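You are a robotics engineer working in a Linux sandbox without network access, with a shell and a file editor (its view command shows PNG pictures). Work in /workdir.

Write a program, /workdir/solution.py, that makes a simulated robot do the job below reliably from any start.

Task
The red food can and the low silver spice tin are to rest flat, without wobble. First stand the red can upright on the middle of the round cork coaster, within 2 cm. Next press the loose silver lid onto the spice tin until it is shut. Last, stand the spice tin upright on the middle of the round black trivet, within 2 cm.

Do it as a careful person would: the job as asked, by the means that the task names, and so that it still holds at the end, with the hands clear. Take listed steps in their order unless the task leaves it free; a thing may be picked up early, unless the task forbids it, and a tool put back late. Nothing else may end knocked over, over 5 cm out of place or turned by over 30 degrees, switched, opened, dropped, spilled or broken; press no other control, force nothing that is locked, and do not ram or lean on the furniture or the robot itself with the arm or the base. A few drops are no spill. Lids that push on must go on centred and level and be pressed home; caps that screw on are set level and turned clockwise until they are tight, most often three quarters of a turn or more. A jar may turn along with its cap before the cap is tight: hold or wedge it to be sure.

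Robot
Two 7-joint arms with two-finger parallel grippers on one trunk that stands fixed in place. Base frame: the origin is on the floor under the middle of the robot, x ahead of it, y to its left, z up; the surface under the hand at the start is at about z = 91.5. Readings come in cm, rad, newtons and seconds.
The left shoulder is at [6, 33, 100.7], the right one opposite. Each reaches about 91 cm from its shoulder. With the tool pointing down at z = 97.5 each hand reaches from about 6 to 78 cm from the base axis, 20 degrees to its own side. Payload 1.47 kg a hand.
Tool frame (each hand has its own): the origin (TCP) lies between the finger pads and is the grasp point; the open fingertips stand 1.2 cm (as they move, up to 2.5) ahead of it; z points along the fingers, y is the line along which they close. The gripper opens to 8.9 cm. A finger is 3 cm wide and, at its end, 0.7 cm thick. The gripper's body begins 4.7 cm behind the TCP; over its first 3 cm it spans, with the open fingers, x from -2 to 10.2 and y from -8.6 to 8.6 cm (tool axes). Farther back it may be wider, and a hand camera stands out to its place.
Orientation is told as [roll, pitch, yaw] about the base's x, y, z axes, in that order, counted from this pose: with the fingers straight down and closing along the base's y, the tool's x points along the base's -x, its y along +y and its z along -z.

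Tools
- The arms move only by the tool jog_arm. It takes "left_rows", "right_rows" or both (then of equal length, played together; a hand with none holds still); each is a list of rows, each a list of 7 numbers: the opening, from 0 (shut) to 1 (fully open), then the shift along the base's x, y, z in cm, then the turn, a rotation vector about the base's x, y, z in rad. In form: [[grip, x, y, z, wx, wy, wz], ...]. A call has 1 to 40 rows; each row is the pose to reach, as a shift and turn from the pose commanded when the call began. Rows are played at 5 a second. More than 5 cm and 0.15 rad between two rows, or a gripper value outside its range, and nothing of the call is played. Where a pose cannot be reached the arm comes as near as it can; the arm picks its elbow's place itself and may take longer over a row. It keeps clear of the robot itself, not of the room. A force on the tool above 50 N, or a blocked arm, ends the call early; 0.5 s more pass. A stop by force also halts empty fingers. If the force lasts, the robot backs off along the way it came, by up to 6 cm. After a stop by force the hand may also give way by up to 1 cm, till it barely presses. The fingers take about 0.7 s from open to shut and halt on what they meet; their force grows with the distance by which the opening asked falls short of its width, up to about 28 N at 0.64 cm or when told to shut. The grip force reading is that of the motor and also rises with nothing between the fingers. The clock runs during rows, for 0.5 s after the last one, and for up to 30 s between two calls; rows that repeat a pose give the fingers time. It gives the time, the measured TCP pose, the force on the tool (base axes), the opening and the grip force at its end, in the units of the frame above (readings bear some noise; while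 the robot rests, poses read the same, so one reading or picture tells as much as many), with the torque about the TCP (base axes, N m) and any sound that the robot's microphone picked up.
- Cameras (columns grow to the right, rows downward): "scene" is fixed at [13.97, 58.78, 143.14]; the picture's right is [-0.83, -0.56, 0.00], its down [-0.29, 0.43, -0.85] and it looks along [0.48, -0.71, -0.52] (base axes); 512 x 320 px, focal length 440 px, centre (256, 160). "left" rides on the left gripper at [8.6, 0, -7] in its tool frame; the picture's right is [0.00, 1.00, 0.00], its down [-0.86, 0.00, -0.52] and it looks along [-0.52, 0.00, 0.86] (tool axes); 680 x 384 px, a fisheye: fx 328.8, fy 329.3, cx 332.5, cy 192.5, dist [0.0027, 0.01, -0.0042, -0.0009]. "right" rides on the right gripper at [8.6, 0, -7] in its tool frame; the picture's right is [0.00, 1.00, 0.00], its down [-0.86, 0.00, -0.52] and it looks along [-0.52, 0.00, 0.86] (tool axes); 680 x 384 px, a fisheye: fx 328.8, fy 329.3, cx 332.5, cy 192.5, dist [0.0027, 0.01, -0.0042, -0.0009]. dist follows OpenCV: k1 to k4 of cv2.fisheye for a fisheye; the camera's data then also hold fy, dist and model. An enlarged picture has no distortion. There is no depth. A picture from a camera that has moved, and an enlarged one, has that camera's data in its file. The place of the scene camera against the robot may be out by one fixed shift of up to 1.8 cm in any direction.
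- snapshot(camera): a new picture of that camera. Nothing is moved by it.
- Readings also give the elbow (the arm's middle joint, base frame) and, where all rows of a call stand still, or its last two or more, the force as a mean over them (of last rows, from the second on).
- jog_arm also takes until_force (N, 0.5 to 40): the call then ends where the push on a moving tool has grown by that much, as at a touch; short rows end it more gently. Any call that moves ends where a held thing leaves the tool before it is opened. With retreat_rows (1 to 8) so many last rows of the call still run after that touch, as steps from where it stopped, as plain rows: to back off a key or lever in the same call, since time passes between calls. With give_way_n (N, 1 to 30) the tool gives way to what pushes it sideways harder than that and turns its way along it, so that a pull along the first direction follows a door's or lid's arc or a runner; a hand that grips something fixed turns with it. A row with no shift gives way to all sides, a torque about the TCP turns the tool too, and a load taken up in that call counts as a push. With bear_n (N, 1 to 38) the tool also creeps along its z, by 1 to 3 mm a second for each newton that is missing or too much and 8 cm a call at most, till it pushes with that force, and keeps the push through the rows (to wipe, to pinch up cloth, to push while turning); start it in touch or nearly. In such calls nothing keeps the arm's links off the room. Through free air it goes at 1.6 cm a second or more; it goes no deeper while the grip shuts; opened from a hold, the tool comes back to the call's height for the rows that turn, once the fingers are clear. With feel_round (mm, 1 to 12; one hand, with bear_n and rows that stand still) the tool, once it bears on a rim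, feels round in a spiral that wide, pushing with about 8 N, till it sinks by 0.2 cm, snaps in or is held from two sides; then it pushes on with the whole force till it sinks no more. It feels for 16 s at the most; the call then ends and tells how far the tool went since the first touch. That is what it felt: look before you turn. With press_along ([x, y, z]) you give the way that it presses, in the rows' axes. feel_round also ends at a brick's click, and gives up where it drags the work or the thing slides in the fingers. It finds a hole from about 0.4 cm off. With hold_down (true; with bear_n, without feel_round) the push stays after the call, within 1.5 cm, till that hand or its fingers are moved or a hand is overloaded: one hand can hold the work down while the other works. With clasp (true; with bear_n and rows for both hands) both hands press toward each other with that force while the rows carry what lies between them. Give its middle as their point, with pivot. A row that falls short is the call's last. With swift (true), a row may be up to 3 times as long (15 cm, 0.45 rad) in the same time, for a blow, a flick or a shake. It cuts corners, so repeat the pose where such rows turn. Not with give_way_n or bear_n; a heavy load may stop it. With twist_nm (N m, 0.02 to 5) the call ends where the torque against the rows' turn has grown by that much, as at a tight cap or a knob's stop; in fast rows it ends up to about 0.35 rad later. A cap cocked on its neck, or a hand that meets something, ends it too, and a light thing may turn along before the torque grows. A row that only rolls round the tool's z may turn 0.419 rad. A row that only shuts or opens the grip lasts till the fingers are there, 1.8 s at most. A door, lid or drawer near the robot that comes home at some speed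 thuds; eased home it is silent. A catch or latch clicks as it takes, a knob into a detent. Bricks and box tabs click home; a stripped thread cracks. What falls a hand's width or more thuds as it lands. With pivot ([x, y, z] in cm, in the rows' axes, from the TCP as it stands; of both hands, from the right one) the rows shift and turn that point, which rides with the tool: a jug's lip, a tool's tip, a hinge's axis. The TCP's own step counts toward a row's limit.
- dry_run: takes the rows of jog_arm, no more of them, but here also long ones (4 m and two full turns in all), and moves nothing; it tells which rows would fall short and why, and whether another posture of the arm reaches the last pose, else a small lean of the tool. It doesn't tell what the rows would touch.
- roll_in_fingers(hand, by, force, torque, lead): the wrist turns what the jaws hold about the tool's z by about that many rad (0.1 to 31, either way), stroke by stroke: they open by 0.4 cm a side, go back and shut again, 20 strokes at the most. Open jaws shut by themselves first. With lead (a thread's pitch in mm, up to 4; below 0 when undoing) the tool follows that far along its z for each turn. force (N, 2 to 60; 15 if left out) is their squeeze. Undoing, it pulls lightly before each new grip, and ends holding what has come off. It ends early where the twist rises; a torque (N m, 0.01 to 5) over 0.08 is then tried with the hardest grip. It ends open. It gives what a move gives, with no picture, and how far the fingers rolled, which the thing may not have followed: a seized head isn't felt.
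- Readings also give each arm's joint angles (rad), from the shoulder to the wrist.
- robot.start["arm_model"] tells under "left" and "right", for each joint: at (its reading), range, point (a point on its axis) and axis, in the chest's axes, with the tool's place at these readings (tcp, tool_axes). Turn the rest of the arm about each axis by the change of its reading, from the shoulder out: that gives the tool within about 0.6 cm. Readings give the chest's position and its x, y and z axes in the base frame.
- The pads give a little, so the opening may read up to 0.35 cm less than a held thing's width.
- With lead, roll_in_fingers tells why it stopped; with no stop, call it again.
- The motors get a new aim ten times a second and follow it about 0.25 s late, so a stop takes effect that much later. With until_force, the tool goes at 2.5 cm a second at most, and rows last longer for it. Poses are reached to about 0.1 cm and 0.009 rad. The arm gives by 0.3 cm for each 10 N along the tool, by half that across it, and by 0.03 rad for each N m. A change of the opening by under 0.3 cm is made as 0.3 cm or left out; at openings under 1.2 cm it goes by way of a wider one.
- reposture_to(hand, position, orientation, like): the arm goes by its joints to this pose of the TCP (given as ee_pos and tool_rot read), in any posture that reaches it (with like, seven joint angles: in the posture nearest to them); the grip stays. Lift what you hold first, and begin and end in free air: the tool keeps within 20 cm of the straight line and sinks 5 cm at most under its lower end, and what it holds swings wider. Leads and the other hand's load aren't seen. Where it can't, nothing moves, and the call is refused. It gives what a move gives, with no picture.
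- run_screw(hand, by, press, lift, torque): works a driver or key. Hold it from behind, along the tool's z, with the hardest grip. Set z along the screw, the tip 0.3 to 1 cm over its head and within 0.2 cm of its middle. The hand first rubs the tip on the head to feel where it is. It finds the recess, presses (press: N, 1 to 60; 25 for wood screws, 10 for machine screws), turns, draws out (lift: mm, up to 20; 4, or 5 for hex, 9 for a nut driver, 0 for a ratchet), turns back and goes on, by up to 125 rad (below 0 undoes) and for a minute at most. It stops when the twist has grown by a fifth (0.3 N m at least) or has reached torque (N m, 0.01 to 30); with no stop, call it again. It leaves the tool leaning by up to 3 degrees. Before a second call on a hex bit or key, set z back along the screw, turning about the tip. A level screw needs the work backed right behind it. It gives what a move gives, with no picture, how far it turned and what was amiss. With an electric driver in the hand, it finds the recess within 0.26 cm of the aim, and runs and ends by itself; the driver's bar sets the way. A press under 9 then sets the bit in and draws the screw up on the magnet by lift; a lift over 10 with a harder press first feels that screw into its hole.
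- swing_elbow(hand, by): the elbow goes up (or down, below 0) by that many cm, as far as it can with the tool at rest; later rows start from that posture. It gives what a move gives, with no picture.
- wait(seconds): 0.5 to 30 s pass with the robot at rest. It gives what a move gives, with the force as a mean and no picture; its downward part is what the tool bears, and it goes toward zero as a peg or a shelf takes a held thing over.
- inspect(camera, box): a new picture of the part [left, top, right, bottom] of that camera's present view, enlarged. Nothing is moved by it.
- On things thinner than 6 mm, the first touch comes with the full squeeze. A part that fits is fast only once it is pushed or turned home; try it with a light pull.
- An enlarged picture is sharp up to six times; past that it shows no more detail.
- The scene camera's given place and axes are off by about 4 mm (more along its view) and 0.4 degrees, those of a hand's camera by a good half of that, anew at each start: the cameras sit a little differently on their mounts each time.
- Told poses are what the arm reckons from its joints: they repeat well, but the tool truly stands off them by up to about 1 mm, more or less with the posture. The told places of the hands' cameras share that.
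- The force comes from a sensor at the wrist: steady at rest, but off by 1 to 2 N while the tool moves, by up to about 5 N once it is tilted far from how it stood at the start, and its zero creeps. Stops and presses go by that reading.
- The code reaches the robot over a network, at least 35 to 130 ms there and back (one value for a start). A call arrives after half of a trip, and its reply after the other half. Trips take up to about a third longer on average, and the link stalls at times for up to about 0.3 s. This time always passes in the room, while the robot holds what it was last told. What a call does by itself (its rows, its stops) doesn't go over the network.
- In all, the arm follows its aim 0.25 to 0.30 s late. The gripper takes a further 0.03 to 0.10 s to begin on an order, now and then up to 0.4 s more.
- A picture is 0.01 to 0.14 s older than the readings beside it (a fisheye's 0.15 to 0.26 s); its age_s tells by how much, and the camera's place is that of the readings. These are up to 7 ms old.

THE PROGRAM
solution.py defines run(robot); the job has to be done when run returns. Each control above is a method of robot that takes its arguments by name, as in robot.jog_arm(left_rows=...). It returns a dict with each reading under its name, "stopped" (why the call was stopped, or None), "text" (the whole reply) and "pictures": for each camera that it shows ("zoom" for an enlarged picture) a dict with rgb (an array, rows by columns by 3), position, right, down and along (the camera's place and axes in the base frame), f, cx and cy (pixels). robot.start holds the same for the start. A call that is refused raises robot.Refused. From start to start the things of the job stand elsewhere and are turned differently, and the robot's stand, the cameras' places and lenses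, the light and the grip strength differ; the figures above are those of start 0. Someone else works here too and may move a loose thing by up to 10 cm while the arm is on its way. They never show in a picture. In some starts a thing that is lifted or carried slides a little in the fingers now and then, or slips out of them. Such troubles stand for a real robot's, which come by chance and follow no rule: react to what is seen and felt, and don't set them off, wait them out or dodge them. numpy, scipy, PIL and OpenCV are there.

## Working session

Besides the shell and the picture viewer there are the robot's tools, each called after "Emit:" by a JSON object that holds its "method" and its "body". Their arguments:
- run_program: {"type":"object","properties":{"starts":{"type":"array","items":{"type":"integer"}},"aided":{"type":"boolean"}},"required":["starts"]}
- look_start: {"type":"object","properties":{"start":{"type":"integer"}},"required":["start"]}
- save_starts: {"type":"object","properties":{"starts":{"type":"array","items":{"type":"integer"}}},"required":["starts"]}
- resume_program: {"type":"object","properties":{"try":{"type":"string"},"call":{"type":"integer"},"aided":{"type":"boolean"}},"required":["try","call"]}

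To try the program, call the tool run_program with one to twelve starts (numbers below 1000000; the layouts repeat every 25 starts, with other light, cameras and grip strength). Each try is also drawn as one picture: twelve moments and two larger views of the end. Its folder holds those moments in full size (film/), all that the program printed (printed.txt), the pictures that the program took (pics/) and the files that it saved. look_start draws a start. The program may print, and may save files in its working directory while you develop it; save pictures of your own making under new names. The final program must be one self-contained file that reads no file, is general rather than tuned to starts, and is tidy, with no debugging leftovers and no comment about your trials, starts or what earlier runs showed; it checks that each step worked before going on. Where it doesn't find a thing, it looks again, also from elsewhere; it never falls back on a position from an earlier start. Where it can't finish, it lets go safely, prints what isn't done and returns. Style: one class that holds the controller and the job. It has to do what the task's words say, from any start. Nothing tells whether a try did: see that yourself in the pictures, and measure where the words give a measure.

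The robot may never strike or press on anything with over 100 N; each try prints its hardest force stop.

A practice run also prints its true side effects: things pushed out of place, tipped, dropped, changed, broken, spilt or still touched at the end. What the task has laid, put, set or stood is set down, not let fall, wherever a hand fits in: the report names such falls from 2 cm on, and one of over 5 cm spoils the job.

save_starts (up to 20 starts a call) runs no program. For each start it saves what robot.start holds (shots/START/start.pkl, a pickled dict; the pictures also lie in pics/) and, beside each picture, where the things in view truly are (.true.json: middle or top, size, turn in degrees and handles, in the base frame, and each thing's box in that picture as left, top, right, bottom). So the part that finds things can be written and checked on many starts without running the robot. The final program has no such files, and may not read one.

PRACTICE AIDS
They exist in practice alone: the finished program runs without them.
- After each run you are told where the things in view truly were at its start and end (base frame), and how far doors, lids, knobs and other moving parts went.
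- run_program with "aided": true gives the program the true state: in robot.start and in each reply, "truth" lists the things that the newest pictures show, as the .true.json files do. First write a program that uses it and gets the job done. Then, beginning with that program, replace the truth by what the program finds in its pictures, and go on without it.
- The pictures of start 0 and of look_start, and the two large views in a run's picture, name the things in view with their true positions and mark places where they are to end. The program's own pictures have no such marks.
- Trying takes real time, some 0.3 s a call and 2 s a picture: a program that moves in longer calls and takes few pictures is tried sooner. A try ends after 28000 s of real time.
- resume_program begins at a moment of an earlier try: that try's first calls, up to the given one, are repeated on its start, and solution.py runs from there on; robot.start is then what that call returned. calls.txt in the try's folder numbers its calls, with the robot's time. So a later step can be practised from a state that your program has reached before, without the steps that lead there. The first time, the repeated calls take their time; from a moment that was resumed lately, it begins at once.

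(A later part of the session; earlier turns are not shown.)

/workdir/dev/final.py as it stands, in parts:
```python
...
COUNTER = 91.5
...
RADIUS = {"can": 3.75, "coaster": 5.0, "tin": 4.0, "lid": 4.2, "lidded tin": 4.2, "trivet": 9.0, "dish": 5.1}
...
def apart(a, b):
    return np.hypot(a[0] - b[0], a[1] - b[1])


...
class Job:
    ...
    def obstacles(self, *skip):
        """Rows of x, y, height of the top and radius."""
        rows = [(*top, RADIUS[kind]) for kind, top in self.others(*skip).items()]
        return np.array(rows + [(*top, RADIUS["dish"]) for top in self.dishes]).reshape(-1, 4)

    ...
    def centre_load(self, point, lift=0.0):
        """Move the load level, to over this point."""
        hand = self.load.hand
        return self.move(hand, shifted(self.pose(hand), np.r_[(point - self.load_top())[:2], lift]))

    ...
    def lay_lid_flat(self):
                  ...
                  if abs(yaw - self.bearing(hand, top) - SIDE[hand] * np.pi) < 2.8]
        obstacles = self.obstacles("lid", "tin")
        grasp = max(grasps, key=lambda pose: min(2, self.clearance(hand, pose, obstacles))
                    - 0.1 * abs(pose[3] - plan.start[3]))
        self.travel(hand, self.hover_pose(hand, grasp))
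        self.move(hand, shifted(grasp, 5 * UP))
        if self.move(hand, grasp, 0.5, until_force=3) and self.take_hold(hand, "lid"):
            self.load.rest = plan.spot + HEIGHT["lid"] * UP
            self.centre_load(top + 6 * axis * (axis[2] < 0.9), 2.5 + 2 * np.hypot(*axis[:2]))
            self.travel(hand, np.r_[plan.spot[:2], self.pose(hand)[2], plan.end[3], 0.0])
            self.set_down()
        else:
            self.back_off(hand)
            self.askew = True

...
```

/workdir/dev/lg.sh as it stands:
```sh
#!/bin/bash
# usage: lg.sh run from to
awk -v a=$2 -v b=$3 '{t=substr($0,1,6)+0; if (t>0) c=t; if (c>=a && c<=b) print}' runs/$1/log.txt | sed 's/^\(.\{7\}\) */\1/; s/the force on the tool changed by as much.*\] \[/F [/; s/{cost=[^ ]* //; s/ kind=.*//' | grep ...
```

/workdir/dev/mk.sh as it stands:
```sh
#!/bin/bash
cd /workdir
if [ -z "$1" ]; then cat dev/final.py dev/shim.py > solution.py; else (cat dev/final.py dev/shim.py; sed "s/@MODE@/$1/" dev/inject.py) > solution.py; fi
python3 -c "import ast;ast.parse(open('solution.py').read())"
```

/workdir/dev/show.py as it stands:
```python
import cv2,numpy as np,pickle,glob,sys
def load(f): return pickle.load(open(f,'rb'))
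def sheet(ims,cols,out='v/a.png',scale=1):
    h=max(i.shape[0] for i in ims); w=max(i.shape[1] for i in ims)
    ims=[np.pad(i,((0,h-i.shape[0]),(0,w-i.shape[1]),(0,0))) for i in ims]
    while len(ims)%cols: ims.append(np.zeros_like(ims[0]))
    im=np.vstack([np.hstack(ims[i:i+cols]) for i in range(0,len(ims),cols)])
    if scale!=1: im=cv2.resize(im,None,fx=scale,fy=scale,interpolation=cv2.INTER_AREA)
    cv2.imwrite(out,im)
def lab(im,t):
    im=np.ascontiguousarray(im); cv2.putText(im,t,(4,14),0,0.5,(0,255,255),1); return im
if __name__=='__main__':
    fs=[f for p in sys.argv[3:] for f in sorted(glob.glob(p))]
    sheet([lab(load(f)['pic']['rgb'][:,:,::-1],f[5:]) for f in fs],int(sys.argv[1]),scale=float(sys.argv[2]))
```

```bash
cd /workdir && dev/lg.sh 016_start308 205 302 | head -90; echo ------; dev/lg.sh 016_start300 335 384 | head -60
```

```text
 208.1 # 42 left [32.12, 50.93, 105.99, 4.44, -0.01] 8.87 [-0.1, 0.7, 0.0]
       . measure lidded tin [32.37, 51.89, 98.2] = ([32.28, 50.98, 96.4],0.89)
 208.1 < look left lidded tin = view {lidded tin:[32.28, 50.98, 96.4]}
 208.1 < press_lid = None 
       @ PRESS deaf
 208.1 > lay_lid_flat
 208.1 > plan_to_free_spot lid (tin)
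 208.1 < plan lid [41.75, 41.25, 91.5] = hand=left start=[32.28, 50.98, 96.85, 3.04, 0.0] end=[41.75, 41.25, 93.15, 2.67, 0.0]
 212.7 # 43 left [32.25, 50.93, 106.04, 3.05, -0.0] 8.87 [-0.3, 1.0, -0.3]
 215.3 # 44 left [40.24, 50.23, 105.99, 3.04, 0.0] 8.87 [-0.7, 1.2, 0.0]
 218.4 # 45 left [24.36, 51.76, 105.95, 3.04, 0.0] 8.87 [-0.4, 0.9, -0.3]
 221.3 # 46 left [33.01, 58.96, 106.03, 3.05, -0.0] 8.87 [-0.3, 1.0, -0.3]
 224.3 # 47 left [31.51, 43.01, 106.02, 3.05, -0.0] 8.87 [-0.4, 1.0, 0.0]
       @ slanted ([32.19, 50.91, 96.33],[-0.01, -0.02, 1.0],0.62)
 233.5 # 48 left [32.23, 50.91, 96.38, 3.05, 0.0] 8.32 [0.1, 1.2, 1.7]
 233.5 < look left = view {}
 236.8 ! stopped in row 7 (left hand): the held thing left the tool; the commanded pose is now the measured one  [] [([41.52, 41.38, 98.83], 7.35)]
 236.8 > set_down
 236.8 > let_go 92.70
 240.7 # 49 left [41.52, 41.41, 106.02, 2.68, -0.01] 8.87 [0.0, 1.0, -0.2]
       . measure lid [46.07, 32.7, 94.5] = ([46.18, 31.67, 92.7],0.28)
       . measure lid [45.78, 32.2, 92.7] = ([45.86, 31.51, 91.12],0.26)
       . measure lid [37.42, 44.08, 94.5] = ([38.02, 43.64, 96.58],0.84)
       . measure lid [36.28, 44.7, 92.7] = ([37.75, 43.77, 96.3],0.44)
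       . measure lid [40.15, 42.71, 94.5] = ([37.85, 43.73, 91.82],0.39)
       . measure lid [39.28, 43.2, 92.7] = ([37.85, 43.73, 91.83],0.39)
       . measure tin [41.0, 58.02, 97.9] = ([41.3, 56.71, 98.6],0.10)
       . measure tin [40.03, 60.48, 96.1] = ([40.47, 61.67, 95.38],0.08)
 240.7 < look left lid = view {}
       . measure lidded tin [39.02, 43.05, 98.2] = ([37.96, 43.67, 96.4],0.82)
 240.7 < lay_lid_flat = None 
 240.7 > stand lidded tin trivet
 240.7 < plan lidded tin [57.5, 17.25, 93.3] trivet = hand=left start=[37.96, 43.67, 93.9, 2.77, 0.0] end=[57.5, 17.25, 95.7, 2.15, 0.0]
 240.7 > visit left [57.5, 17.25, 95.7, 2.15, 0.0] trivet
 244.9 # 50 left [57.52, 17.26, 105.98, 2.14, -0.0] 8.87 [-0.2, 0.9, -0.4]
 244.9 < look left trivet = view {trivet:[57.75, 17.0, 93.3]}
 244.9 < visit = True 
 244.9 > pick hand=left start=[37.96, 43.67, 93.9, 2.77, 0.0] end=[57.5, 17.25, 95.7, 2.15, 0.0]
 244.9 > visit left [37.96, 43.67, 93.9, 2.77, 0.0] lidded tin
 249.0 # 51 left [37.97, 43.64, 106.0, 2.76, 0.0] 8.87 [-0.1, 0.8, 0.1]
       . measure lidded tin [38.85, 43.39, 98.2] = ([37.95, 43.68, 96.4],0.92)
 249.0 < look left lidded tin = view {lidded tin:[37.95, 43.68, 96.4]}
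 249.0 < visit = True 
 252.1 # 52 left [37.94, 43.71, 99.41, 2.77, 0.0] 8.87 [0.0, 1.5, -0.4]
       . measure lidded tin [37.95, 43.68, 96.4] = ([37.98, 43.7, 96.4],0.57)
 256.2 < reach_for left lidded tin 2.77 0.00 = True 
 258.9 # 53 left [37.92, 43.64, 93.88, 2.76, 0.0] 8.21 [-0.5, 1.1, -0.1]
 258.9 < look left = view {}
 258.9 < pick = True 
 258.9 > bring hand=left start=[37.96, 43.67, 93.9, 2.77, 0.0] end=[57.5, 17.25, 95.7, 2.15, 0.0]
 261.3 # 54 left [37.97, 43.65, 96.35, 2.76, -0.0] 8.21 [-0.4, 1.0, -1.0]
 261.3 < look left = view {}
       . sinking lidded tin [38.01, 43.64, 98.87] = (-0.00,0.62)
 261.3 < holds view = True [0.03, -0.0, -2.52]
 263.8 # 55 left [37.98, 43.66, 97.75, 2.76, -0.0] 8.21 [-0.4, 1.0, -1.0]
 263.8 < look left = view {}
       . sinking lidded tin [38.02, 43.65, 100.27] = (-0.00,0.78)
 263.8 < holds view = True [0.03, -0.0, -2.52]
 267.8 # 56 left [46.71, 31.8, 97.71, 2.49, -0.0] 8.21 [-0.4, 0.9, -1.4]
 267.8 < look left = view {}
       . sinking lidded tin [46.74, 31.78, 100.23] = (-0.00,0.85)
 267.8 < holds view = True [0.03, -0.0, -2.52]
 277.4 # 57 left [57.75, 17.08, 97.69, 2.15, 0.0] 8.21 [-0.4, 1.1, -1.0]
 277.4 < look left trivet = view {trivet:[57.75, 17.25, 93.3]}
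       . sinking lidded tin [57.77, 17.05, 100.21] = (-0.00,0.61)
 277.4 < holds view = True [0.03, -0.0, -2.52]
 277.4 < bring = True 
 278.8 > set_down
 281.2 ! stopped in row 9 (left hand): F [([57.77, 17.3, 95.72], 8.21)]
 281.2 > let_go 98.20
 285.6 # 58 left [57.74, 17.32, 105.97, 2.15, 0.0] 8.87 [-0.6, 1.1, -0.5]
       . measure lidded tin [57.83, 17.33, 98.2] = ([57.77, 17.26, 98.2],0.97)
 285.6 < look left lidded tin trivet = view {trivet:[57.75, 17.0, 93.3] lidded tin:[57.77, 17.26, 98.2]}
 285.6 < stand = True 
 285.6 > stand can coaster
 285.6 < plan can [19.75, 62.5, 92.3] coaster = hand=left start=[19.78, 62.29, 100.5, 3.57, 0.0] end=[19.75, 62.5, 100.5, 3.58, 0.0]
 285.6 > visit left [19.75, 62.5, 100.5, 3.58, 0.0] coaster can
 291.5 # 59 left [19.69, 62.47, 110.3, 3.58, -0.0] 8.87 [0.1, 1.5, 0.0]
       . measure can [19.94, 62.5, 103.3] = ([19.75, 62.3, 103.3],0.89)
 291.5 < look left coaster can = view {can:[19.75, 62.3, 103.3] coaster:[19.75, 62.25, 92.3]}
 291.5 < visit = True 
 291.5 < stand = True 
 291.5 > stand lidded tin trivet
 291.5 < plan lidded tin [57.75, 17.0, 93.3] trivet = hand=left start=[57.77, 17.26, 95.7, 2.15, 0.0] end=[57.75, 17.0, 95.7, 2.14, 0.0]
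 291.5 > visit left [57.75, 17.0, 95.7, 2.14, 0.0] trivet lidded tin
 297.5 # 60 left [57.78, 16.96, 106.02, 2.15, -0.0] 8.87 [0.0, 1.2, -0.4]
       . measure lidded tin [57.82, 17.31, 98.2] = ([57.76, 17.24, 98.2],0.99)
 297.5 < look left trivet lidded tin = view {trivet:[57.75, 17.0, 93.3] lidded tin:[57.76, 17.24, 98.2]}
 297.5 < visit = True 
 297.5 < stand = True 
------
 336.0 ! stopped in row 3 (right hand): F [([51.57, -43.49, 96.32], 8.4)]
 336.0 > let_go 98.20
 340.5 # 65 right [51.5, -43.5, 105.96, -2.65, -0.0] 8.88 [0.0, -0.4, 0.4]
       . measure lidded tin [51.66, -43.42, 98.2] = ([51.63, -43.47, 98.2],0.89)
 340.5 < look right lidded tin trivet = view {lidded tin:[51.63, -43.47, 98.2] trivet:[51.5, -43.5, 93.3]}
 340.5 < stand = True 
 340.5 > stand can coaster
 340.5 < plan can [53.25, 20.0, 92.3] coaster = hand=left start=[53.21, 19.98, 100.5, 2.17, 0.0] end=[53.25, 20.0, 100.5, 2.17, 0.0]
 340.5 > visit left [53.25, 20.0, 100.5, 2.17, 0.0] coaster can
 348.7 # 66 left [53.21, 20.01, 110.34, 2.17, 0.0] 8.83 [0.1, 0.3, 0.2]
       . measure can [51.96, 20.73, 103.3] = ([51.94, 20.38, 103.3],0.75)
 348.7 < look left coaster can = view {can:[51.94, 20.38, 103.3] coaster:[53.0, 19.75, 92.3]}
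 348.7 < visit = True 
 348.7 > pick hand=left start=[53.21, 19.98, 100.5, 2.17, 0.0] end=[53.25, 20.0, 100.5, 2.17, 0.0]
 348.7 > visit left [53.21, 19.98, 100.5, 2.17, 0.0] can
 351.1 # 67 left [53.3, 19.99, 110.29, 2.17, -0.0] 8.83 [-0.1, 0.4, 0.4]
       . measure can [51.94, 20.63, 103.3] = ([51.96, 20.37, 103.3],0.73)
 351.1 < look left can = view {can:[51.96, 20.37, 103.3]}
 351.1 < visit = True 
 354.0 # 68 left [51.89, 20.36, 106.28, 2.17, -0.0] 8.83 [0.0, 0.4, 0.1]
       . measure can [51.96, 20.37, 103.3] = ([51.92, 20.41, 103.3],0.85)
 358.3 < reach_for left can 2.17 0.00 = True 
 360.6 # 69 left [51.89, 20.41, 100.54, 2.18, 0.0] 7.48 [0.3, 0.4, 0.9]
 360.6 < look left = view {}
 360.6 < pick = True 
 360.6 > bring hand=left start=[53.21, 19.98, 100.5, 2.17, 0.0] end=[53.25, 20.0, 100.5, 2.17, 0.0]
 363.2 # 70 left [51.85, 20.44, 102.47, 2.18, 0.0] 7.48 [0.0, 0.4, -4.5]
 363.2 < look left = view {}
       . sinking can [51.86, 20.42, 105.23] = (-0.00,0.99)
 363.2 < holds view = True [0.04, -0.0, -2.76]
 365.5 ! stopped in row 2 (left hand): F [([53.05, 19.74, 102.75], 7.45)]
 365.5 < bring = False 
 365.5 > set_down
 366.6 ! stopped in row 3 (left hand): F [([53.06, 19.74, 102.75], 7.45)]
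 367.9 ! stopped in row 3 (left hand): F [([53.08, 19.74, 102.75], 7.45)]
 367.9 > let_go 103.30
 372.2 # 71 left [53.02, 19.7, 110.28, 2.17, -0.0] 8.88 [0.0, 0.3, 0.0]
       . measure can [53.35, 19.45, 103.3] = ([53.17, 19.47, 103.3],0.96)
 372.2 < look left can coaster = view {can:[53.17, 19.47, 103.3] coaster:[53.25, 19.75, 92.3]}
 372.2 < stand = True 
 372.2 > stand lidded tin trivet
 372.2 < plan lidded tin [51.5, -43.5, 93.3] trivet = hand=right start=[51.63, -43.47, 95.7, -2.67, 0.0] end=[51.5, -43.5, 95.7, -2.67, 0.0]
 372.2 > visit right [51.5, -43.5, 95.7, -2.67, 0.0] trivet lidded tin
 380.4 # 72 right [51.51, -43.5, 106.0, -2.67, 0.0] 8.88 [-0.1, -0.3, 0.2]
       . measure lidded tin [51.68, -43.42, 98.2] = ([51.65, -43.48, 98.2],0.91)
 380.4 < look right trivet lidded tin = view {lidded tin:[51.65, -43.48, 98.2] trivet:[51.5, -43.5, 93.3]}
 380.4 < visit = True 
 380.4 < stand = True 
```

```bash
cd /workdir && grep -n "can" runs/016_start300/log.txt | grep "measure can\|look" | cut -c1-200 | head -40; dev/lg.sh 016_start300 100 200 | head -90
```

```text
17:             . measure can [54.14, 17.52, 103.3] = ([54.02, 17.62, 103.3],0.86)
18:  47.6     < look left coaster can = view {can:[54.02, 17.62, 103.3] coaster:[53.25, 20.0, 92.3]}
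23:               . measure can [54.22, 17.49, 103.3] = ([54.02, 17.62, 103.3],0.90)
24:  50.1       < look left can = view {can:[54.02, 17.62, 103.3]}
27:             . measure can [54.02, 17.62, 103.3] = ([54.0, 17.62, 103.3],0.79)
46:               . measure can [53.4, 19.86, 103.3] = ([53.21, 19.98, 103.3],0.90)
47:  73.9       < look left can coaster = view {can:[53.21, 19.98, 103.3] coaster:[53.25, 20.0, 92.3]}
135:               . measure can [52.09, 20.37, 103.3] = ([52.04, 20.3, 103.3],0.97)
136: 149.8       < look left lid = view {can:[53.21, 19.98, 103.3] lid:[61.27, 5.42, 92.7]}
340:             . measure can [51.96, 20.73, 103.3] = ([51.94, 20.38, 103.3],0.75)
341: 348.7     < look left coaster can = view {can:[51.94, 20.38, 103.3] coaster:[53.0, 19.75, 92.3]}
346:               . measure can [51.94, 20.63, 103.3] = ([51.96, 20.37, 103.3],0.73)
347: 351.1       < look left can = view {can:[51.96, 20.37, 103.3]}
350:             . measure can [51.96, 20.37, 103.3] = ([51.92, 20.41, 103.3],0.85)
367:               . measure can [53.35, 19.45, 103.3] = ([53.17, 19.47, 103.3],0.96)
368: 372.2       < look left can coaster = view {can:[53.17, 19.47, 103.3] coaster:[53.25, 19.75, 92.3]}
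 106.0 @ DROP lid [62.07, 17.12, 98.28] 7.4 {can:[53.21, 19.98, 103.3] tin:[64.97, 16.35, 96.1] lid:[63.99, 2.93, 98.35] coaster:[53.25, 20.0, 92.3] trivet:[51.75, -43.0,
 106.0 < bring = False 
 106.0 > set_down
 106.0 > let_go 97.30
 110.1 # 23 left [62.09, 17.15, 106.04, 2.4, 0.0] 8.88 [-0.3, 0.2, 0.4]
       . measure lid [60.84, 7.32, 94.5] = ([60.9, 8.11, 94.5],0.13)
       . measure lid [60.12, 6.92, 92.7] = ([60.03, 7.05, 92.7],0.15)
       . measure lid [48.69, 27.58, 94.5] = ([52.57, 23.84, 97.77],0.19)
       . measure lid [46.8, 29.14, 92.7] = ([50.34, 26.04, 95.73],0.21)
       . measure lid [60.75, 8.17, 94.5] = ([60.92, 8.12, 94.5],0.14)
       . measure lid [60.03, 7.85, 92.7] = ([60.03, 7.08, 92.7],0.16)
       . measure lid [51.95, 25.56, 94.5] = ([51.59, 25.57, 94.5],0.39)
       . measure lid [50.37, 26.92, 92.7] = ([51.6, 25.55, 94.5],0.41)
       . measure lid [73.4, 20.52, 94.5] = ([72.97, 21.83, 94.5],0.13)
       . measure lid [73.9, 21.39, 92.7] = ([73.43, 22.3, 93.46],0.12)
 110.1 < look left lid = view {}
       . measure lidded tin [61.89, 8.75, 98.2] = ([61.98, 9.34, 97.37],0.15)
       . measure lidded tin [61.12, 8.42, 96.4] = ([61.86, 9.28, 96.4],0.07)
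       . measure lidded tin [62.07, 8.73, 98.2] = ([62.03, 9.31, 97.4],0.15)
       . measure lidded tin [61.33, 8.4, 96.4] = ([61.87, 9.25, 96.4],0.06)
       . measure lidded tin [52.42, 24.67, 98.2] = ([54.37, 21.88, 99.62],0.19)
       . measure lidded tin [50.52, 26.26, 96.4] = ([52.48, 23.57, 98.2],0.22)
       . measure lidded tin [52.52, 24.59, 98.2] = ([54.79, 21.5, 99.94],0.22)
       . measure lidded tin [50.62, 26.17, 96.4] = ([52.81, 23.61, 98.2],0.19)
       . measure lidded tin [73.3, 26.02, 98.2] = ([72.99, 24.78, 98.2],0.00)
       . measure lidded tin [73.91, 27.76, 96.4] = ([74.34, 28.49, 95.24],0.01)
 110.1 > lay_lid_flat
 110.1 > plan_to_free_spot lid (tin)
 110.1 < plan lid [57.75, 5.0, 91.5] = hand=left start=[62.07, 17.12, 97.75, 2.87, 0.0] end=[57.75, 5.0, 93.15, 3.34, 0.0]
 113.7 # 24 left [62.07, 17.14, 105.95, 2.86, 0.0] 8.88 [-0.2, 0.2, 0.6]
 116.3 # 25 left [67.66, 15.53, 106.03, 2.87, -0.0] 8.88 [-0.3, 0.2, 0.4]
 119.3 # 26 left [54.42, 19.33, 105.96, 2.87, 0.0] 8.88 [-0.4, 0.1, 0.4]
 122.3 # 27 left [64.24, 24.76, 106.05, 2.87, 0.0] 8.88 [-0.4, 0.3, 0.4]
 125.4 # 28 left [59.85, 9.45, 105.99, 2.86, 0.0] 8.88 [-0.3, 0.2, 0.4]
       @ slanted ([60.5, 17.53, 95.39],[-0.75, 0.28, 0.6],0.38)
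 134.8 # 29 left [60.95, 17.36, 95.69, 2.78, 0.0] 8.45 [0.2, 0.5, 1.8]
       . measure tin [66.17, 15.83, 97.9] = ([65.53, 16.69, 97.9],0.33)
       . measure tin [65.22, 16.35, 96.1] = ([64.91, 16.28, 96.1],0.70)
 134.8 < look left = view {tin:[64.97, 16.35, 96.1]}
 140.6 > set_down
 144.0 ! stopped in row 14 (left hand): F [([57.82, 5.02, 96.33], 8.45)]
 145.3 ! stopped in row 3 (left hand): F [([57.84, 5.0, 96.31], 8.4)]
 145.3 > let_go 92.70
 149.8 # 30 left [57.75, 5.0, 106.04, 3.35, 0.0] 8.88 [-0.1, 0.2, 0.4]
       . measure lid [59.31, 3.28, 94.5] = ([59.33, 4.03, 93.84],0.16)
       . measure lid [58.67, 2.95, 92.7] = ([58.39, 3.12, 92.7],0.09)
       . measure lid [61.59, 5.56, 94.5] = ([61.27, 5.42, 92.7],0.74)
       . measure can [52.09, 20.37, 103.3] = ([52.04, 20.3, 103.3],0.97)
 149.8 < look left lid = view {can:[53.21, 19.98, 103.3] lid:[61.27, 5.42, 92.7]}
 149.8 < lay_lid_flat = None 
 149.8 > put_lid_on
 149.8 < plan lid [64.97, 16.35, 96.1] tin = hand=left start=[61.27, 5.42, 93.15, 4.25, 0.0] end=[64.97, 16.35, 96.95, 3.39, 0.0]
 149.8 > visit left [64.97, 16.35, 96.95, 3.39, 0.0] tin
 153.1 # 31 left [64.99, 16.36, 105.96, 3.39, 0.0] 8.88 [-0.2, 0.1, 0.3]
       . measure tin [72.53, 14.78, 97.9] = ([72.16, 14.29, 96.1],0.94)
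       . measure lid [62.36, 6.62, 94.5] = ([61.33, 5.5, 92.7],0.99)
 153.1 < look left tin = view {tin:[72.16, 14.29, 96.1] lid:[61.27, 5.42, 92.7]}
 153.1 < visit = False 
 153.1 > put_lid_on
 153.1 < plan lid [72.16, 14.29, 96.1] tin = None 
 153.1 > plan_to_free_spot tin (lid,trivet)
 153.1 < plan tin [54.75, -5.5, 91.5] = hand=left start=[72.16, 14.29, 93.9, 2.87, 0.2] end=[54.75, -5.5, 93.9, 3.17, 0.2]
 153.1 > pick hand=left start=[72.16, 14.29, 93.9, 2.87, 0.2] end=[54.75, -5.5, 93.9, 3.17, 0.2]
 153.1 > visit left [72.16, 14.29, 93.9, 2.87, 0.2] tin
 156.5 # 32 left [69.81, 14.96, 105.99, 2.86, 0.21] 8.88 [-0.2, 0.1, 0.3]
       . measure tin [72.56, 14.41, 97.9] = ([72.8, 14.34, 97.9],0.36)
       . measure tin [72.16, 14.54, 96.1] = ([72.14, 14.33, 96.1],0.90)
 156.5 < look left tin = view {tin:[72.14, 14.33, 96.1]}
 156.5 < visit = True 
 159.8 # 33 left [71.05, 14.6, 99.14, 2.86, 0.19] 8.88 [-0.3, 0.3, 0.5]
       . measure tin [72.14, 14.33, 96.1] = ([72.08, 14.3, 96.1],0.81)
 163.9 < reach_for left tin 2.87 0.20 = True 
 166.2 # 34 left [72.08, 14.3, 93.92, 2.86, 0.21] 7.91 [-0.2, 0.5, 1.4]
 166.2 < look left = view {}
 166.2 < pick = True 
 166.2 > bring hand=left start=[72.16, 14.29, 93.9, 2.87, 0.2] end=[54.75, -5.5, 93.9, 3.17, 0.2]
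 168.8 # 35 left [72.07, 14.33, 95.89, 2.87, 0.21] 7.91 [-0.1, 0.2, -0.5]
 168.8 < look left = view {}
       . sinking tin [72.06, 14.33, 98.07] = (-0.08,0.23)
 168.8 < holds view = True [0.44, 0.0, -2.14]
 171.9 # 36 left [68.39, 10.06, 95.9, 2.94, 0.2] 7.91 [-0.2, 0.2, -0.5]
 171.9 < look left = view {}
       . sinking tin [68.39, 10.06, 98.08] = (-0.00,0.65)
 171.9 < holds view = True [0.44, 0.0, -2.14]
 176.9 # 37 left [54.73, -5.48, 95.95, 3.17, 0.2] 7.83 [-0.1, 0.2, -0.5]
       . measure lid [61.35, 3.63, 94.5] = ([61.31, 5.26, 92.7],0.46)
       . measure lid [61.32, 5.22, 92.7] = ([61.25, 5.34, 92.7],1.00)
 176.9 < look left = view {lid:[61.27, 5.42, 92.7]}
       . sinking tin [54.74, -5.48, 98.13] = (0.16,0.50)
 176.9 < holds view = True [0.44, 0.0, -2.14]
```

```bash
cd /workdir && python3 - <<'E'
s=open('dev/final.py').read()
old="""            self.centre_load(top + 6 * axis * (axis[2] < 0.9), 2.5 + 2 * np.hypot(*axis[:2]))
"""
new="""            tall = obstacles[obstacles[:, 2] > COUNTER + 3]
            room = np.clip((apart(tall.T, top) - tall[:, 3]).min(initial=20) - RADIUS["lid"], 0, 6)
            self.centre_load(top + room * axis * (axis[2] < 0.9), 2.5 + 2 * np.hypot(*axis[:2]))
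"""
assert old in s
open('dev/final.py','w').write(s.replace(old,new))
E
dev/mk.sh drop && grep -n "^MODE" solution.py
```

```text
1112:MODE = "drop"
```

Emit:
{"method": "run_program", "body": {"starts": [330,331,334,336,341,342,344,347], "aided": true}}

```text
start 330: the program ran to its end; ended at 238 s after 193 calls; force stops 0; side effects: none; picture: runs/017_start330/film.png
truly, at the start (base frame, cm): can of tomatoes middle [49.0, 27.7, 97.8], turned -90.0 degrees; cork coaster middle [48.0, 30.0, 91.9], turned -90.0 degrees; spice tin middle [70.4, 8.6, 93.8], turned -65.0 degrees; trivet middle [43.8, -20.4, 92.4], turned 73.0 degrees
truly, at the end (base frame, cm): can of tomatoes middle [47.9, 30.1, 97.8], turned -84.0 degrees; cork coaster middle [47.8, 29.9, 91.9], turned -90.0 degrees; spice tin middle [44.3, -20.5, 95.6], turned -104.0 degrees; trivet middle [43.8, -20.4, 92.4], turned 73.0 degrees; spice tin lid middle [44.3, -20.5, 97.6], turned -127.0 degrees
truly, parts that move: utensil drawer slides from 0 (shut) to 360 (open) mm: 0 at the start, 0 to 0 on the way, 0 at the end; cookbook cover turns from 0 (shut) to 175 (open) degrees: 0 at the start, 0 to 0 on the way, 0 at the end; first chapters of the cookbook turns from 0 (shut) to 165 (open) degrees: 0 at the start, 0 to 0 on the way, 0 at the end; linen drawer slides from 0 (shut) to 360 (open) mm: 0 at the start, 0 to 0 on the way, 0 at the end
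Done.

start 331: the program ran to its end; ended at 298 s after 222 calls; force stops 0; side effects: none; picture: runs/017_start331/film.png
truly, at the start (base frame, cm): can of tomatoes middle [49.0, 27.7, 97.8], turned -90.0 degrees; cork coaster middle [48.0, 30.0, 91.9], turned -90.0 degrees; spice tin middle [71.4, 10.9, 93.8], turned 140.0 degrees; trivet middle [52.9, -22.2, 92.4], turned 133.0 degrees; spice tin lid middle [59.0, 13.0, 92.1], turned -90.0 degrees; empty ramekin middle [72.1, 23.7, 94.1], turned -90.0 degrees; utensil drawer middle [54.3, 40.7, 78.4], slid to 0.0 (shut 0.0, open 36.0)
truly, at the end (base frame, cm): can of tomatoes middle [48.1, 30.1, 97.8], turned -86.0 degrees; cork coaster middle [48.0, 30.0, 91.9], turned -90.0 degrees; spice tin middle [53.3, -22.2, 95.6], turned 142.0 degrees; trivet middle [52.9, -22.2, 92.4], turned 133.0 degrees; spice tin lid middle [53.3, -22.2, 97.6], turned -112.0 degrees
truly, parts that move: utensil drawer slides from 0 (shut) to 360 (open) mm: 0 at the start, 0 to 0 on the way, 0 at the end; cookbook cover turns from 0 (shut) to 175 (open) degrees: 0 at the start, 0 to 0 on the way, 0 at the end; first chapters of the cookbook turns from 0 (shut) to 165 (open) degrees: 0 at the start, 0 to 0 on the way, 0 at the end; linen drawer slides from 0 (shut) to 360 (open) mm: 0 at the start, 0 to 0 on the way, 0 at the end
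Done.

start 334: the program ran to its end; ended at 309 s after 226 calls; force stops 0; side effects: none; picture: runs/017_start334/film.png
truly, at the start (base frame, cm): can of tomatoes middle [49.0, 17.7, 97.8], turned -90.0 degrees; cork coaster middle [48.0, 20.0, 91.9], turned -90.0 degrees; spice tin middle [75.5, 1.5, 93.8], turned 87.0 degrees; trivet middle [51.6, -30.8, 92.4], turned -46.0 degrees; spice tin lid middle [59.0, 3.0, 92.1], turned -90.0 degrees; empty ramekin middle [72.1, 13.7, 94.1], turned -90.0 degrees
truly, at the end (base frame, cm): can of tomatoes middle [48.3, 19.9, 97.8], turned -88.0 degrees; cork coaster middle [48.0, 20.0, 91.9], turned -90.0 degrees; spice tin middle [51.8, -30.8, 95.6], turned 110.0 degrees; trivet middle [51.6, -30.8, 92.4], turned -46.0 degrees; spice tin lid middle [51.9, -30.7, 97.6], turned -123.0 degrees
truly, parts that move: linen drawer slides from 0 (shut) to 360 (open) mm: 0 at the start, 0 to 0 on the way, 0 at the end; utensil drawer slides from 0 (shut) to 360 (open) mm: 0 at the start, 0 to 0 on the way, 0 at the end; cookbook cover turns from 0 (shut) to 175 (open) degrees: 0 at the start, 0 to 0 on the way, 0 at the end
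Done.

start 336: the program ran to its end; ended at 387 s after 296 calls; force stops 0; side effects: trivet was pushed out of place; picture: runs/017_start336/film.png
truly, at the start (base frame, cm): can of tomatoes middle [49.0, 27.7, 97.8], turned -90.0 degrees; cork coaster middle [48.0, 30.0, 91.9], turned -90.0 degrees; spice tin middle [70.8, 8.2, 93.8], turned -76.0 degrees; trivet middle [51.0, -28.1, 92.4], turned 162.0 degrees; spice tin lid middle [59.0, 13.0, 92.1], turned -90.0 degrees
truly, at the end (base frame, cm): can of tomatoes middle [46.7, 30.4, 97.8], turned -85.0 degrees; cork coaster middle [47.2, 30.3, 91.9], turned -90.0 degrees; spice tin middle [48.5, -34.6, 95.6], turned -106.0 degrees; trivet middle [48.2, -34.8, 92.4], turned 167.0 degrees; spice tin lid middle [48.6, -34.6, 97.6], turned -83.0 degrees
truly, parts that move: utensil drawer slides from 0 (shut) to 360 (open) mm: 0 at the start, 0 to 0 on the way, 0 at the end; cookbook cover turns from 0 (shut) to 175 (open) degrees: 0 at the start, 0 to 0 on the way, 0 at the end; first chapters of the cookbook turns from 0 (shut) to 165 (open) degrees: 0 at the start, 0 to 0 on the way, 0 at the end; linen drawer slides from 0 (shut) to 360 (open) mm: 0 at the start, 0 to 0 on the way, 0 at the end
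Done.

start 341: the program ran to its end; ended at 265 s after 205 calls; force stops 0; side effects: none; picture: runs/017_start341/film.png
truly, at the start (base frame, cm): can of tomatoes middle [49.0, 17.7, 97.8], turned -90.0 degrees; cork coaster middle [48.0, 20.0, 91.9], turned -90.0 degrees; spice tin middle [72.3, -3.1, 93.8], turned 165.0 degrees; trivet middle [53.7, -36.7, 92.4], turned 142.0 degrees; spice tin lid middle [59.0, 3.0, 92.1], turned -90.0 degrees; linen drawer middle [54.3, -20.8, 78.4], slid to 0.0 (shut 0.0, open 36.0); empty ramekin middle [73.0, -20.0, 94.1], turned -90.0 degrees; empty ramekin middle [72.1, 13.7, 94.1], turned -90.0 degrees
truly, at the end (base frame, cm): can of tomatoes middle [48.3, 20.0, 97.8], turned -88.0 degrees; cork coaster middle [48.0, 20.0, 91.9], turned -90.0 degrees; spice tin middle [53.8, -36.5, 95.6], turned 140.0 degrees; trivet middle [53.7, -36.7, 92.4], turned 142.0 degrees; spice tin lid middle [53.8, -36.5, 97.6], turned -161.0 degrees
truly, parts that move: linen drawer slides from 0 (shut) to 360 (open) mm: 0 at the start, 0 to 0 on the way, 0 at the end; utensil drawer slides from 0 (shut) to 360 (open) mm: 0 at the start, 0 to 0 on the way, 0 at the end; cookbook cover turns from 0 (shut) to 175 (open) degrees: 0 at the start, 0 to 0 on the way, 0 at the end
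Done.

start 342: the program ran to its end; ended at 351 s after 277 calls; force stops 0; side effects: none; picture: runs/017_start342/film.png
truly, at the start (base frame, cm): can of tomatoes middle [49.0, 17.7, 97.8], turned -90.0 degrees; cork coaster middle [48.0, 20.0, 91.9], turned -90.0 degrees; spice tin middle [74.0, -6.8, 93.8], turned 88.0 degrees; trivet middle [50.5, -19.2, 92.4], turned 8.0 degrees; spice tin lid middle [59.0, 3.0, 92.1], turned -90.0 degrees; empty ramekin middle [72.1, 13.7, 94.1], turned -90.0 degrees
truly, at the end (base frame, cm): can of tomatoes middle [48.3, 20.0, 97.8], turned -87.0 degrees; cork coaster middle [48.0, 20.0, 91.9], turned -90.0 degrees; spice tin middle [50.6, -19.2, 95.6], turned 100.0 degrees; trivet middle [50.5, -19.2, 92.4], turned 8.0 degrees; spice tin lid middle [50.6, -19.2, 97.6], turned -140.0 degrees
truly, parts that move: linen drawer slides from 0 (shut) to 360 (open) mm: 0 at the start, 0 to 0 on the way, 0 at the end; utensil drawer slides from 0 (shut) to 360 (open) mm: 0 at the start, 0 to 0 on the way, 0 at the end; cookbook cover turns from 0 (shut) to 175 (open) degrees: 0 at the start, 0 to 0 on the way, 0 at the end
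Done.

start 344: the program ran to its end; ended at 269 s after 205 calls; force stops 0; side effects: none; picture: runs/017_start344/film.png
truly, at the start (base frame, cm): can of tomatoes middle [49.0, 27.7, 97.8], turned -90.0 degrees; cork coaster middle [48.0, 30.0, 91.9], turned -90.0 degrees; spice tin middle [71.6, 2.4, 93.8], turned -153.0 degrees; trivet middle [46.8, -27.3, 92.4], turned 166.0 degrees; spice tin lid middle [59.0, 13.0, 92.1], turned -90.0 degrees; linen drawer middle [54.3, -10.8, 78.4], slid to 0.0 (shut 0.0, open 36.0); empty ramekin middle [73.0, -10.0, 94.1], turned -90.0 degrees
truly, at the end (base frame, cm): can of tomatoes middle [48.2, 30.1, 97.8], turned -86.0 degrees; cork coaster middle [48.0, 30.0, 91.9], turned -90.0 degrees; spice tin middle [47.4, -26.9, 95.6], turned -162.0 degrees; trivet middle [46.8, -27.3, 92.4], turned 166.0 degrees; spice tin lid middle [47.5, -26.9, 97.6], turned -97.0 degrees
truly, parts that move: linen drawer slides from 0 (shut) to 360 (open) mm: 0 at the start, 0 to 0 on the way, 0 at the end; utensil drawer slides from 0 (shut) to 360 (open) mm: 0 at the start, 0 to 0 on the way, 0 at the end; cookbook cover turns from 0 (shut) to 175 (open) degrees: 0 at the start, 0 to 0 on the way, 0 at the end; first chapters of the cookbook turns from 0 (shut) to 165 (open) degrees: 0 at the start, 0 to 0 on the way, 0 at the end
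Done.

start 347: the program ran to its end; ended at 299 s after 223 calls; force stops 0; side effects: none; picture: runs/017_start347/film.png
truly, at the start (base frame, cm): can of tomatoes middle [54.0, 22.7, 97.8], turned -90.0 degrees; cork coaster middle [53.0, 25.0, 91.9], turned -90.0 degrees; spice tin middle [77.3, 4.8, 93.8], turned 12.0 degrees; trivet middle [57.2, -37.1, 92.4], turned -134.0 degrees; spice tin lid middle [64.0, 8.0, 92.1], turned -90.0 degrees
truly, at the end (base frame, cm): can of tomatoes middle [53.0, 25.1, 97.8], turned -89.0 degrees; cork coaster middle [53.0, 25.0, 91.9], turned -90.0 degrees; spice tin middle [57.5, -37.1, 95.6], turned -11.0 degrees; trivet middle [57.2, -37.1, 92.4], turned -134.0 degrees; spice tin lid middle [57.5, -37.1, 97.6], turned -92.0 degrees
truly, parts that move: utensil drawer slides from 0 (shut) to 360 (open) mm: 0 at the start, 0 to 0 on the way, 0 at the end; linen drawer slides from 0 (shut) to 360 (open) mm: 0 at the start, 0 to 0 on the way, 0 at the end
Done.
```

```bash
cd /workdir && python3 dev/summ.py 017; echo; grep -n "trivet" runs/017_start336/log.txt | grep "look\|survey\|DROP" | cut -c1-230
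```

```text
017_start330 survey 1 1 (0.35, 'can') picks 5 snap 1 seat [[97.01]] 
   65.3:@ DROP can [48.58, 29.0, 105.42] 7.39  sink[can]1.84,0.53 
   93.8:@ DROP tin [66.94, 6.1, 98.09] 7.56  sink[tin]2.08,0.61 96.2:holds=F 96.2:bring=F 
   122.2:@ DROP lid [59.01, 12.98, 97.98] 7.39  122.2:bring=F 
   212.7:@ DROP lidded tin [47.68, -16.09, 100.31] 8.36  sink[lidded tin]2.72,0.34 216.7:holds=F 216.7:bring=F
017_start331 survey 1 1 (0.4, 'can') picks 6 snap 1 seat [[96.98]] 
   63.1:@ DROP can [48.98, 27.64, 104.13] 7.4  sink[can]0.56,0.71 
   99.8:@ DROP tin [67.64, 7.58, 98.13] 7.56  sink[tin]1.76,0.59 
   137.3:@ DROP lid [58.92, 12.94, 96.02] 7.4  137.3:bring=F 
   234.6:@ DROP lidded tin [58.39, -4.87, 100.58] 7.4  234.6:bring=F
017_start334 survey 1 1 (0.37, 'tin') picks 6 snap 1 seat [[96.94]] 
   64.0:@ DROP can [49.03, 17.64, 104.15] 7.49  sink[can]0.80,0.80 
   101.8:@ DROP tin [74.0, 0.27, 98.14] 7.62  sink[tin]1.84,0.62 
   148.0:@ DROP lid [58.87, 3.01, 96.43] 7.39  148.0:bring=F 
   243.2:@ DROP lidded tin [61.99, -11.87, 100.55] 7.42  243.2:bring=F
017_start336 survey 1 1 (0.42, 'tin') picks 7 snap 1 seat [[], [97.52, 97.4], [96.9]] 
   63.3:@ DROP can [48.89, 28.18, 105.36] 7.4  sink[can]0.96,0.24 
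   94.4:@ DROP tin [64.9, 4.48, 98.08] 7.75  sink[tin]2.00,0.64 96.5:holds=F 96.5:bring=F 
   131.8:@ DROP lid [61.76, 4.13, 98.38] 7.45  131.8:seat_lid=F 135.8:lay_lid_flat 
   :@ slanted ([61.29, 4.29, 96.78],[-0.28, 0.12, 0.95],0.70) 210.1:seat_lid=F sink[lidded tin]-0.00,0.27 
   321.2:@ DROP lidded tin [55.89, -15.46, 100.32] 8.13  325.2:bring=F
017_start341 survey 1 1 (0.34, 'tin') picks 5 snap 1 seat [[96.93]] 
   61.5:@ DROP can [48.98, 17.65, 104.89] 7.47  sink[can]1.60,0.80 
   101.9:@ DROP tin [70.13, -4.32, 98.15] 7.64  sink[tin]1.76,0.57 
   140.3:@ DROP lid [59.04, 3.01, 97.97] 7.4  140.3:bring=F 
   237.2:@ DROP lidded tin [55.49, -30.19, 100.21] 8.32  sink[lidded tin]1.60,0.29
017_start342 survey 1 1 (0.4, 'tin') picks 6 snap 1 seat [[97.37, 97.37], [96.94]] 
   60.2:@ DROP can [48.97, 17.7, 104.87] 7.49  sink[can]1.52,0.76 
   96.1:@ DROP tin [73.92, -6.75, 97.71] 7.6  sink[tin]1.52,0.45 
   140.8:@ DROP lid [59.72, -5.91, 98.34] 7.41  140.8:bring=F 144.6:lay_lid_flat 
   :@ slanted ([60.34, -5.09, 95.13],[-0.49, 0.43, 0.76],0.70) 217.7:seat_lid=F sink[lidded tin]1.20,0.57 
   320.5:@ DROP lidded tin [52.36, -17.83, 100.23] 8.42  sink[lidded tin]1.28,0.15 323.1:holds=F 323.1:bring=F
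017_start344 survey 1 1 (0.33, 'can') picks 5 snap 1 seat [[96.92]] 
   61.8:@ DROP can [49.02, 27.64, 104.88] 7.44  sink[can]1.76,0.55 sink[tin]1.44,0.51 
   101.8:@ DROP tin [63.71, 0.69, 97.09] 7.81  
   138.8:@ DROP lid [58.96, 12.85, 98.01] 7.41  138.8:bring=F 
   241.5:@ DROP lidded tin [49.58, -21.16, 100.27] 8.28  sink[lidded tin]2.32,0.20 246.0:holds=F 246.0:bring=F
017_start347 survey 1 1 (0.35, 'can') picks 6 snap 1 seat [[96.92]] 
   63.0:@ DROP can [53.98, 22.75, 104.11] 7.45  sink[can]0.80,0.80 
   96.5:@ DROP tin [77.15, 4.69, 96.46] 7.9  
   135.5:@ DROP lid [63.98, 7.92, 96.04] 7.41  135.5:bring=F 
   236.5:@ DROP lidded tin [57.46, -19.71, 100.55] 7.45  236.5:bring=F

13:  33.5   < survey = True {can:[49.0, 27.75, 103.3] tin:[71.0, 8.25, 96.1] lid:[59.05, 13.05, 92.7] coaster:[48.0, 30.25, 92.3] trivet:[51.25, -28.0, 93.3]} dishes ([72.33, -10.0, 96.7],[71.83, 23.75, 96.7],[85.33, 23.5, 96.7],[
37:  63.3 @ DROP can [48.89, 28.18, 105.36] 7.4 {can:[49.0, 27.66, 105.34] tin:[71.0, 8.25, 96.1] lid:[59.05, 13.05, 92.7] coaster:[48.25, 30.0, 92.3] trivet:[51.25, -28.0, 93.3]}
76:  94.4 @ DROP tin [64.9, 4.48, 98.08] 7.75 {can:[46.74, 30.38, 103.3] tin:[70.7, 8.2, 98.07] lid:[59.05, 13.05, 92.7] coaster:[47.5, 30.5, 92.3] trivet:[51.25, -28.0, 93.3]}
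133: 131.8 @ DROP lid [61.76, 4.13, 98.38] 7.45 {can:[46.74, 30.38, 103.3] tin:[63.28, 3.3, 96.1] lid:[59.36, 5.4, 98.29] coaster:[47.5, 30.5, 92.3] trivet:[51.25, -28.0, 93.3]}
310: 293.0     < look right trivet = view {trivet:[51.25, -27.75, 93.3]}
339: 321.2 @ DROP lidded tin [55.89, -15.46, 100.32] 8.13 {can:[46.74, 30.38, 103.3] coaster:[47.5, 30.5, 92.3] trivet:[51.25, -27.75, 93.3] lidded tin:[57.86, -10.36, 100.18]}
348: 331.6       < look right lidded tin = view {trivet:[48.0, -35.25, 93.3] lidded tin:[53.12, -22.57, 96.4]}
356: 334.6     < look right trivet = view {trivet:[48.25, -35.0, 93.3]}
381: 359.3     < look right trivet = view {trivet:[48.5, -34.5, 93.3]}
390: 367.4       < look right lidded tin trivet = view {trivet:[48.25, -34.5, 93.3] lidded tin:[48.55, -34.52, 98.2]}
407: 383.4     < look right trivet lidded tin = view {trivet:[48.25, -34.5, 93.3] lidded tin:[48.57, -34.52, 98.2]}
```

```bash
cd /workdir && sed -n 306,360p runs/017_start336/log.txt | sed 's/^\(.\{7\}\) */\1/' | cut -c1-190; ls runs/017_start336 | head -80 | tr '\n' ' '; cat dev/dbg.py
```

```text
 283.4 > stand lidded tin trivet
 283.4 < plan lidded tin [51.25, -28.0, 93.3] trivet = {cost=2.40 hand=right start=[63.16, 3.28, 93.9, -1.88, 0.2] end=[51.25, -28.0, 95.7, -2.33, 0.2] kind=lidded tin spot=[51.25, -28.0, 93
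 283.4 > visit right [51.25, -28.0, 95.7, -2.33, 0.2] trivet
 293.0 # 58 right [49.76, -29.53, 106.02, -2.34, 0.2] 8.87 [0.6, 0.3, -0.4]
 293.0 < look right trivet = view {trivet:[51.25, -27.75, 93.3]}
 293.0 < visit = True 
 293.0 > pick {cost=2.40 hand=right start=[63.16, 3.28, 93.9, -1.88, 0.2] end=[51.25, -28.0, 95.7, -2.33, 0.2] kind=lidded tin spot=[51.25, -28.0, 93.3] base=trivet}
 293.0 > visit right [63.16, 3.28, 93.9, -1.88, 0.2] lidded tin
 297.3 # 59 right [62.42, 0.93, 105.95, -1.88, 0.21] 8.87 [0.5, 0.2, -0.2]
       . measure lidded tin [58.39, 4.85, 98.2] = ([58.75, 6.25, 98.2],0.13)
       . measure lidded tin [57.71, 4.58, 96.4] = ([57.61, 3.88, 95.07],0.21)
       . measure lidded tin [63.35, 3.73, 98.2] = ([63.07, 3.41, 96.4],0.66)
 297.3 < look right lidded tin = view {lidded tin:[63.07, 3.41, 96.4]}
 297.3 < visit = True 
 300.5 # 60 right [62.76, 2.35, 99.41, -1.88, 0.2] 8.87 [0.4, 0.1, -0.1]
       . measure lidded tin [63.07, 3.41, 96.4] = ([63.09, 3.41, 96.4],0.64)
 304.5 < reach_for right lidded tin -1.88 0.20 = True 
 306.6 # 61 right [63.12, 3.35, 93.94, -1.88, 0.2] 8.36 [0.6, 0.2, 0.8]
 306.6 < look right = view {}
 306.6 < pick = True 
 306.6 > bring {cost=2.40 hand=right start=[63.16, 3.28, 93.9, -1.88, 0.2] end=[51.25, -28.0, 95.7, -2.33, 0.2] kind=lidded tin spot=[51.25, -28.0, 93.3] base=trivet}
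 309.0 # 62 right [63.11, 3.45, 96.45, -1.88, 0.2] 8.36 [0.4, 0.3, -0.9]
 309.0 < look right = view {}
       . sinking lidded tin [63.12, 3.48, 98.91] = (-0.00,0.27)
 309.0 < holds view = True [0.52, -0.0, -2.4]
 311.5 # 63 right [63.09, 3.42, 97.73, -1.88, 0.2] 8.36 [0.3, 0.3, -0.8]
 311.5 < look right = view {}
       . sinking lidded tin [63.1, 3.45, 100.19] = (-0.00,0.53)
 311.5 < holds view = True [0.52, -0.0, -2.4]
 315.4 # 64 right [57.84, -10.4, 97.72, -2.08, 0.2] 8.36 [0.3, 0.0, -0.9]
 315.4 < look right = view {}
       . sinking lidded tin [57.86, -10.36, 100.18] = (-0.00,0.77)
 315.4 < holds view = True [0.52, -0.0, -2.4]
 321.2 @ DROP lidded tin [55.89, -15.46, 100.32] 8.13 {can:[46.74, 30.38, 103.3] coaster:[47.5, 30.5, 92.3] trivet:[51.25, -27.75, 93.3] lidded tin:[57.86, -10.36, 100.18]}
 325.2 ! stopped in row 5 (right hand): the force on the tool changed by as much as was asked; the commanded pose now l  [] [([53.44, -22.18, 97.85], 8.13)]
 325.2 < bring = False 
 325.2 > set_down
 326.2 ! stopped in row 2 (right hand): the force on the tool changed by as much as was asked; the commanded pose now l  [] [([53.43, -22.19, 97.85], 8.13)]
 327.5 ! stopped in row 3 (right hand): the force on the tool changed by as much as was asked; the commanded pose now l  [] [([53.47, -22.18, 97.86], 8.13)]
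 327.5 > let_go 98.20
 331.6 # 65 right [52.35, -23.43, 105.99, -2.26, 0.2] 8.87 [0.4, 0.2, -0.2]
       . measure lidded tin [53.41, -22.18, 98.2] = ([53.12, -22.57, 96.4],0.79)
 331.6 < look right lidded tin = view {trivet:[48.0, -35.25, 93.3] lidded tin:[53.12, -22.57, 96.4]}
 331.6 < let_go = None 
 331.6 < set_down = None 
 331.6 < stand = False 
 331.6 > stand lidded tin trivet
 331.6 < plan lidded tin [48.0, -35.25, 93.3] trivet = {cost=0.00 hand=right start=[53.12, -22.57, 93.9, -2.23, 0.0] end=[48.0, -35.25, 95.7, -2.5, 0.0] kind=lidded tin spot=[48.0, -35.25, 9
 331.6 > visit right [48.0, -35.25, 95.7, -2.5, 0.0] trivet
 334.6 # 66 right [48.02, -35.27, 106.04, -2.5, 0.0] 8.87 [0.4, 0.3, -0.5]
 334.6 < look right trivet = view {trivet:[48.25, -35.0, 93.3]}
 334.6 < visit = True 
 334.6 > pick {cost=0.00 hand=right start=[53.12, -22.57, 93.9, -2.23, 0.0] end=[48.0, -35.25, 95.7, -2.5, 0.0] kind=lidded tin spot=[48.0, -35.25, 93.3] base=trivet}
 334.6 > visit right [53.12, -22.57, 93.9, -2.23, 0.0] lidded tin
 337.6 # 67 right [53.09, -22.53, 105.99, -2.23, -0.0] 8.87 [0.6, 0.1, -0.3]
calls.txt film film.png log.txt pics printed.txt s001.pkl s002.pkl s003.pkl s004.pkl s005.pkl s006.pkl s007.pkl s008.pkl s009.pkl s010.pkl s011.pkl s012.pkl s013.pkl s014.pkl s015.pkl s016.pkl s017.pkl s018.pkl s019.pkl s020.pkl s021.pkl s022.pkl s023.pkl s024.pkl s025.pkl s026.pkl s027.pkl s028.pkl s029.pkl s030.pkl s031.pkl s032.pkl s033.pkl s034.pkl s035.pkl s036.pkl s037.pkl s038.pkl s039.pkl s040.pkl s041.pkl s042.pkl s043.pkl s044.pkl s045.pkl s046.pkl s047.pkl s048.pkl s049.pkl s050.pkl s051.pkl s052.pkl s053.pkl s054.pkl s055.pkl s056.pkl s057.pkl s058.pkl s059.pkl s060.pkl s061.pkl s062.pkl s063.pkl s064.pkl s065.pkl s066.pkl s067.pkl s068.pkl s069.pkl s070.pkl s071.pkl s072.pkl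 s073.pkl s074.pkl import sys,pickle,numpy as np,cv2
sys.path.insert(0,'dev')
import final as F
from types import SimpleNamespace
from show import sheet,lab
np.set_printoptions(precision=2,suppress=True)
def ld(run,n):
    d=pickle.load(open(f'runs/{run}/s{n:03d}.pkl','rb'))
    d['view']=F.make_view(SimpleNamespace(**d['shot']),d['mount']) if d['mount'] is not None else None
    d['bgr']=np.ascontiguousarray(d['shot']['picture']['rgb'][:,:,::-1])
    return d
def ring(im,view,top,r,col=(0,255,0),k=1):
    for p in F.project(view,np.array(top)+r*F.circle(48)): cv2.circle(im,tuple(int(v) for v in np.rint((p+0.5)*k-0.5)),1,col,-1)
```

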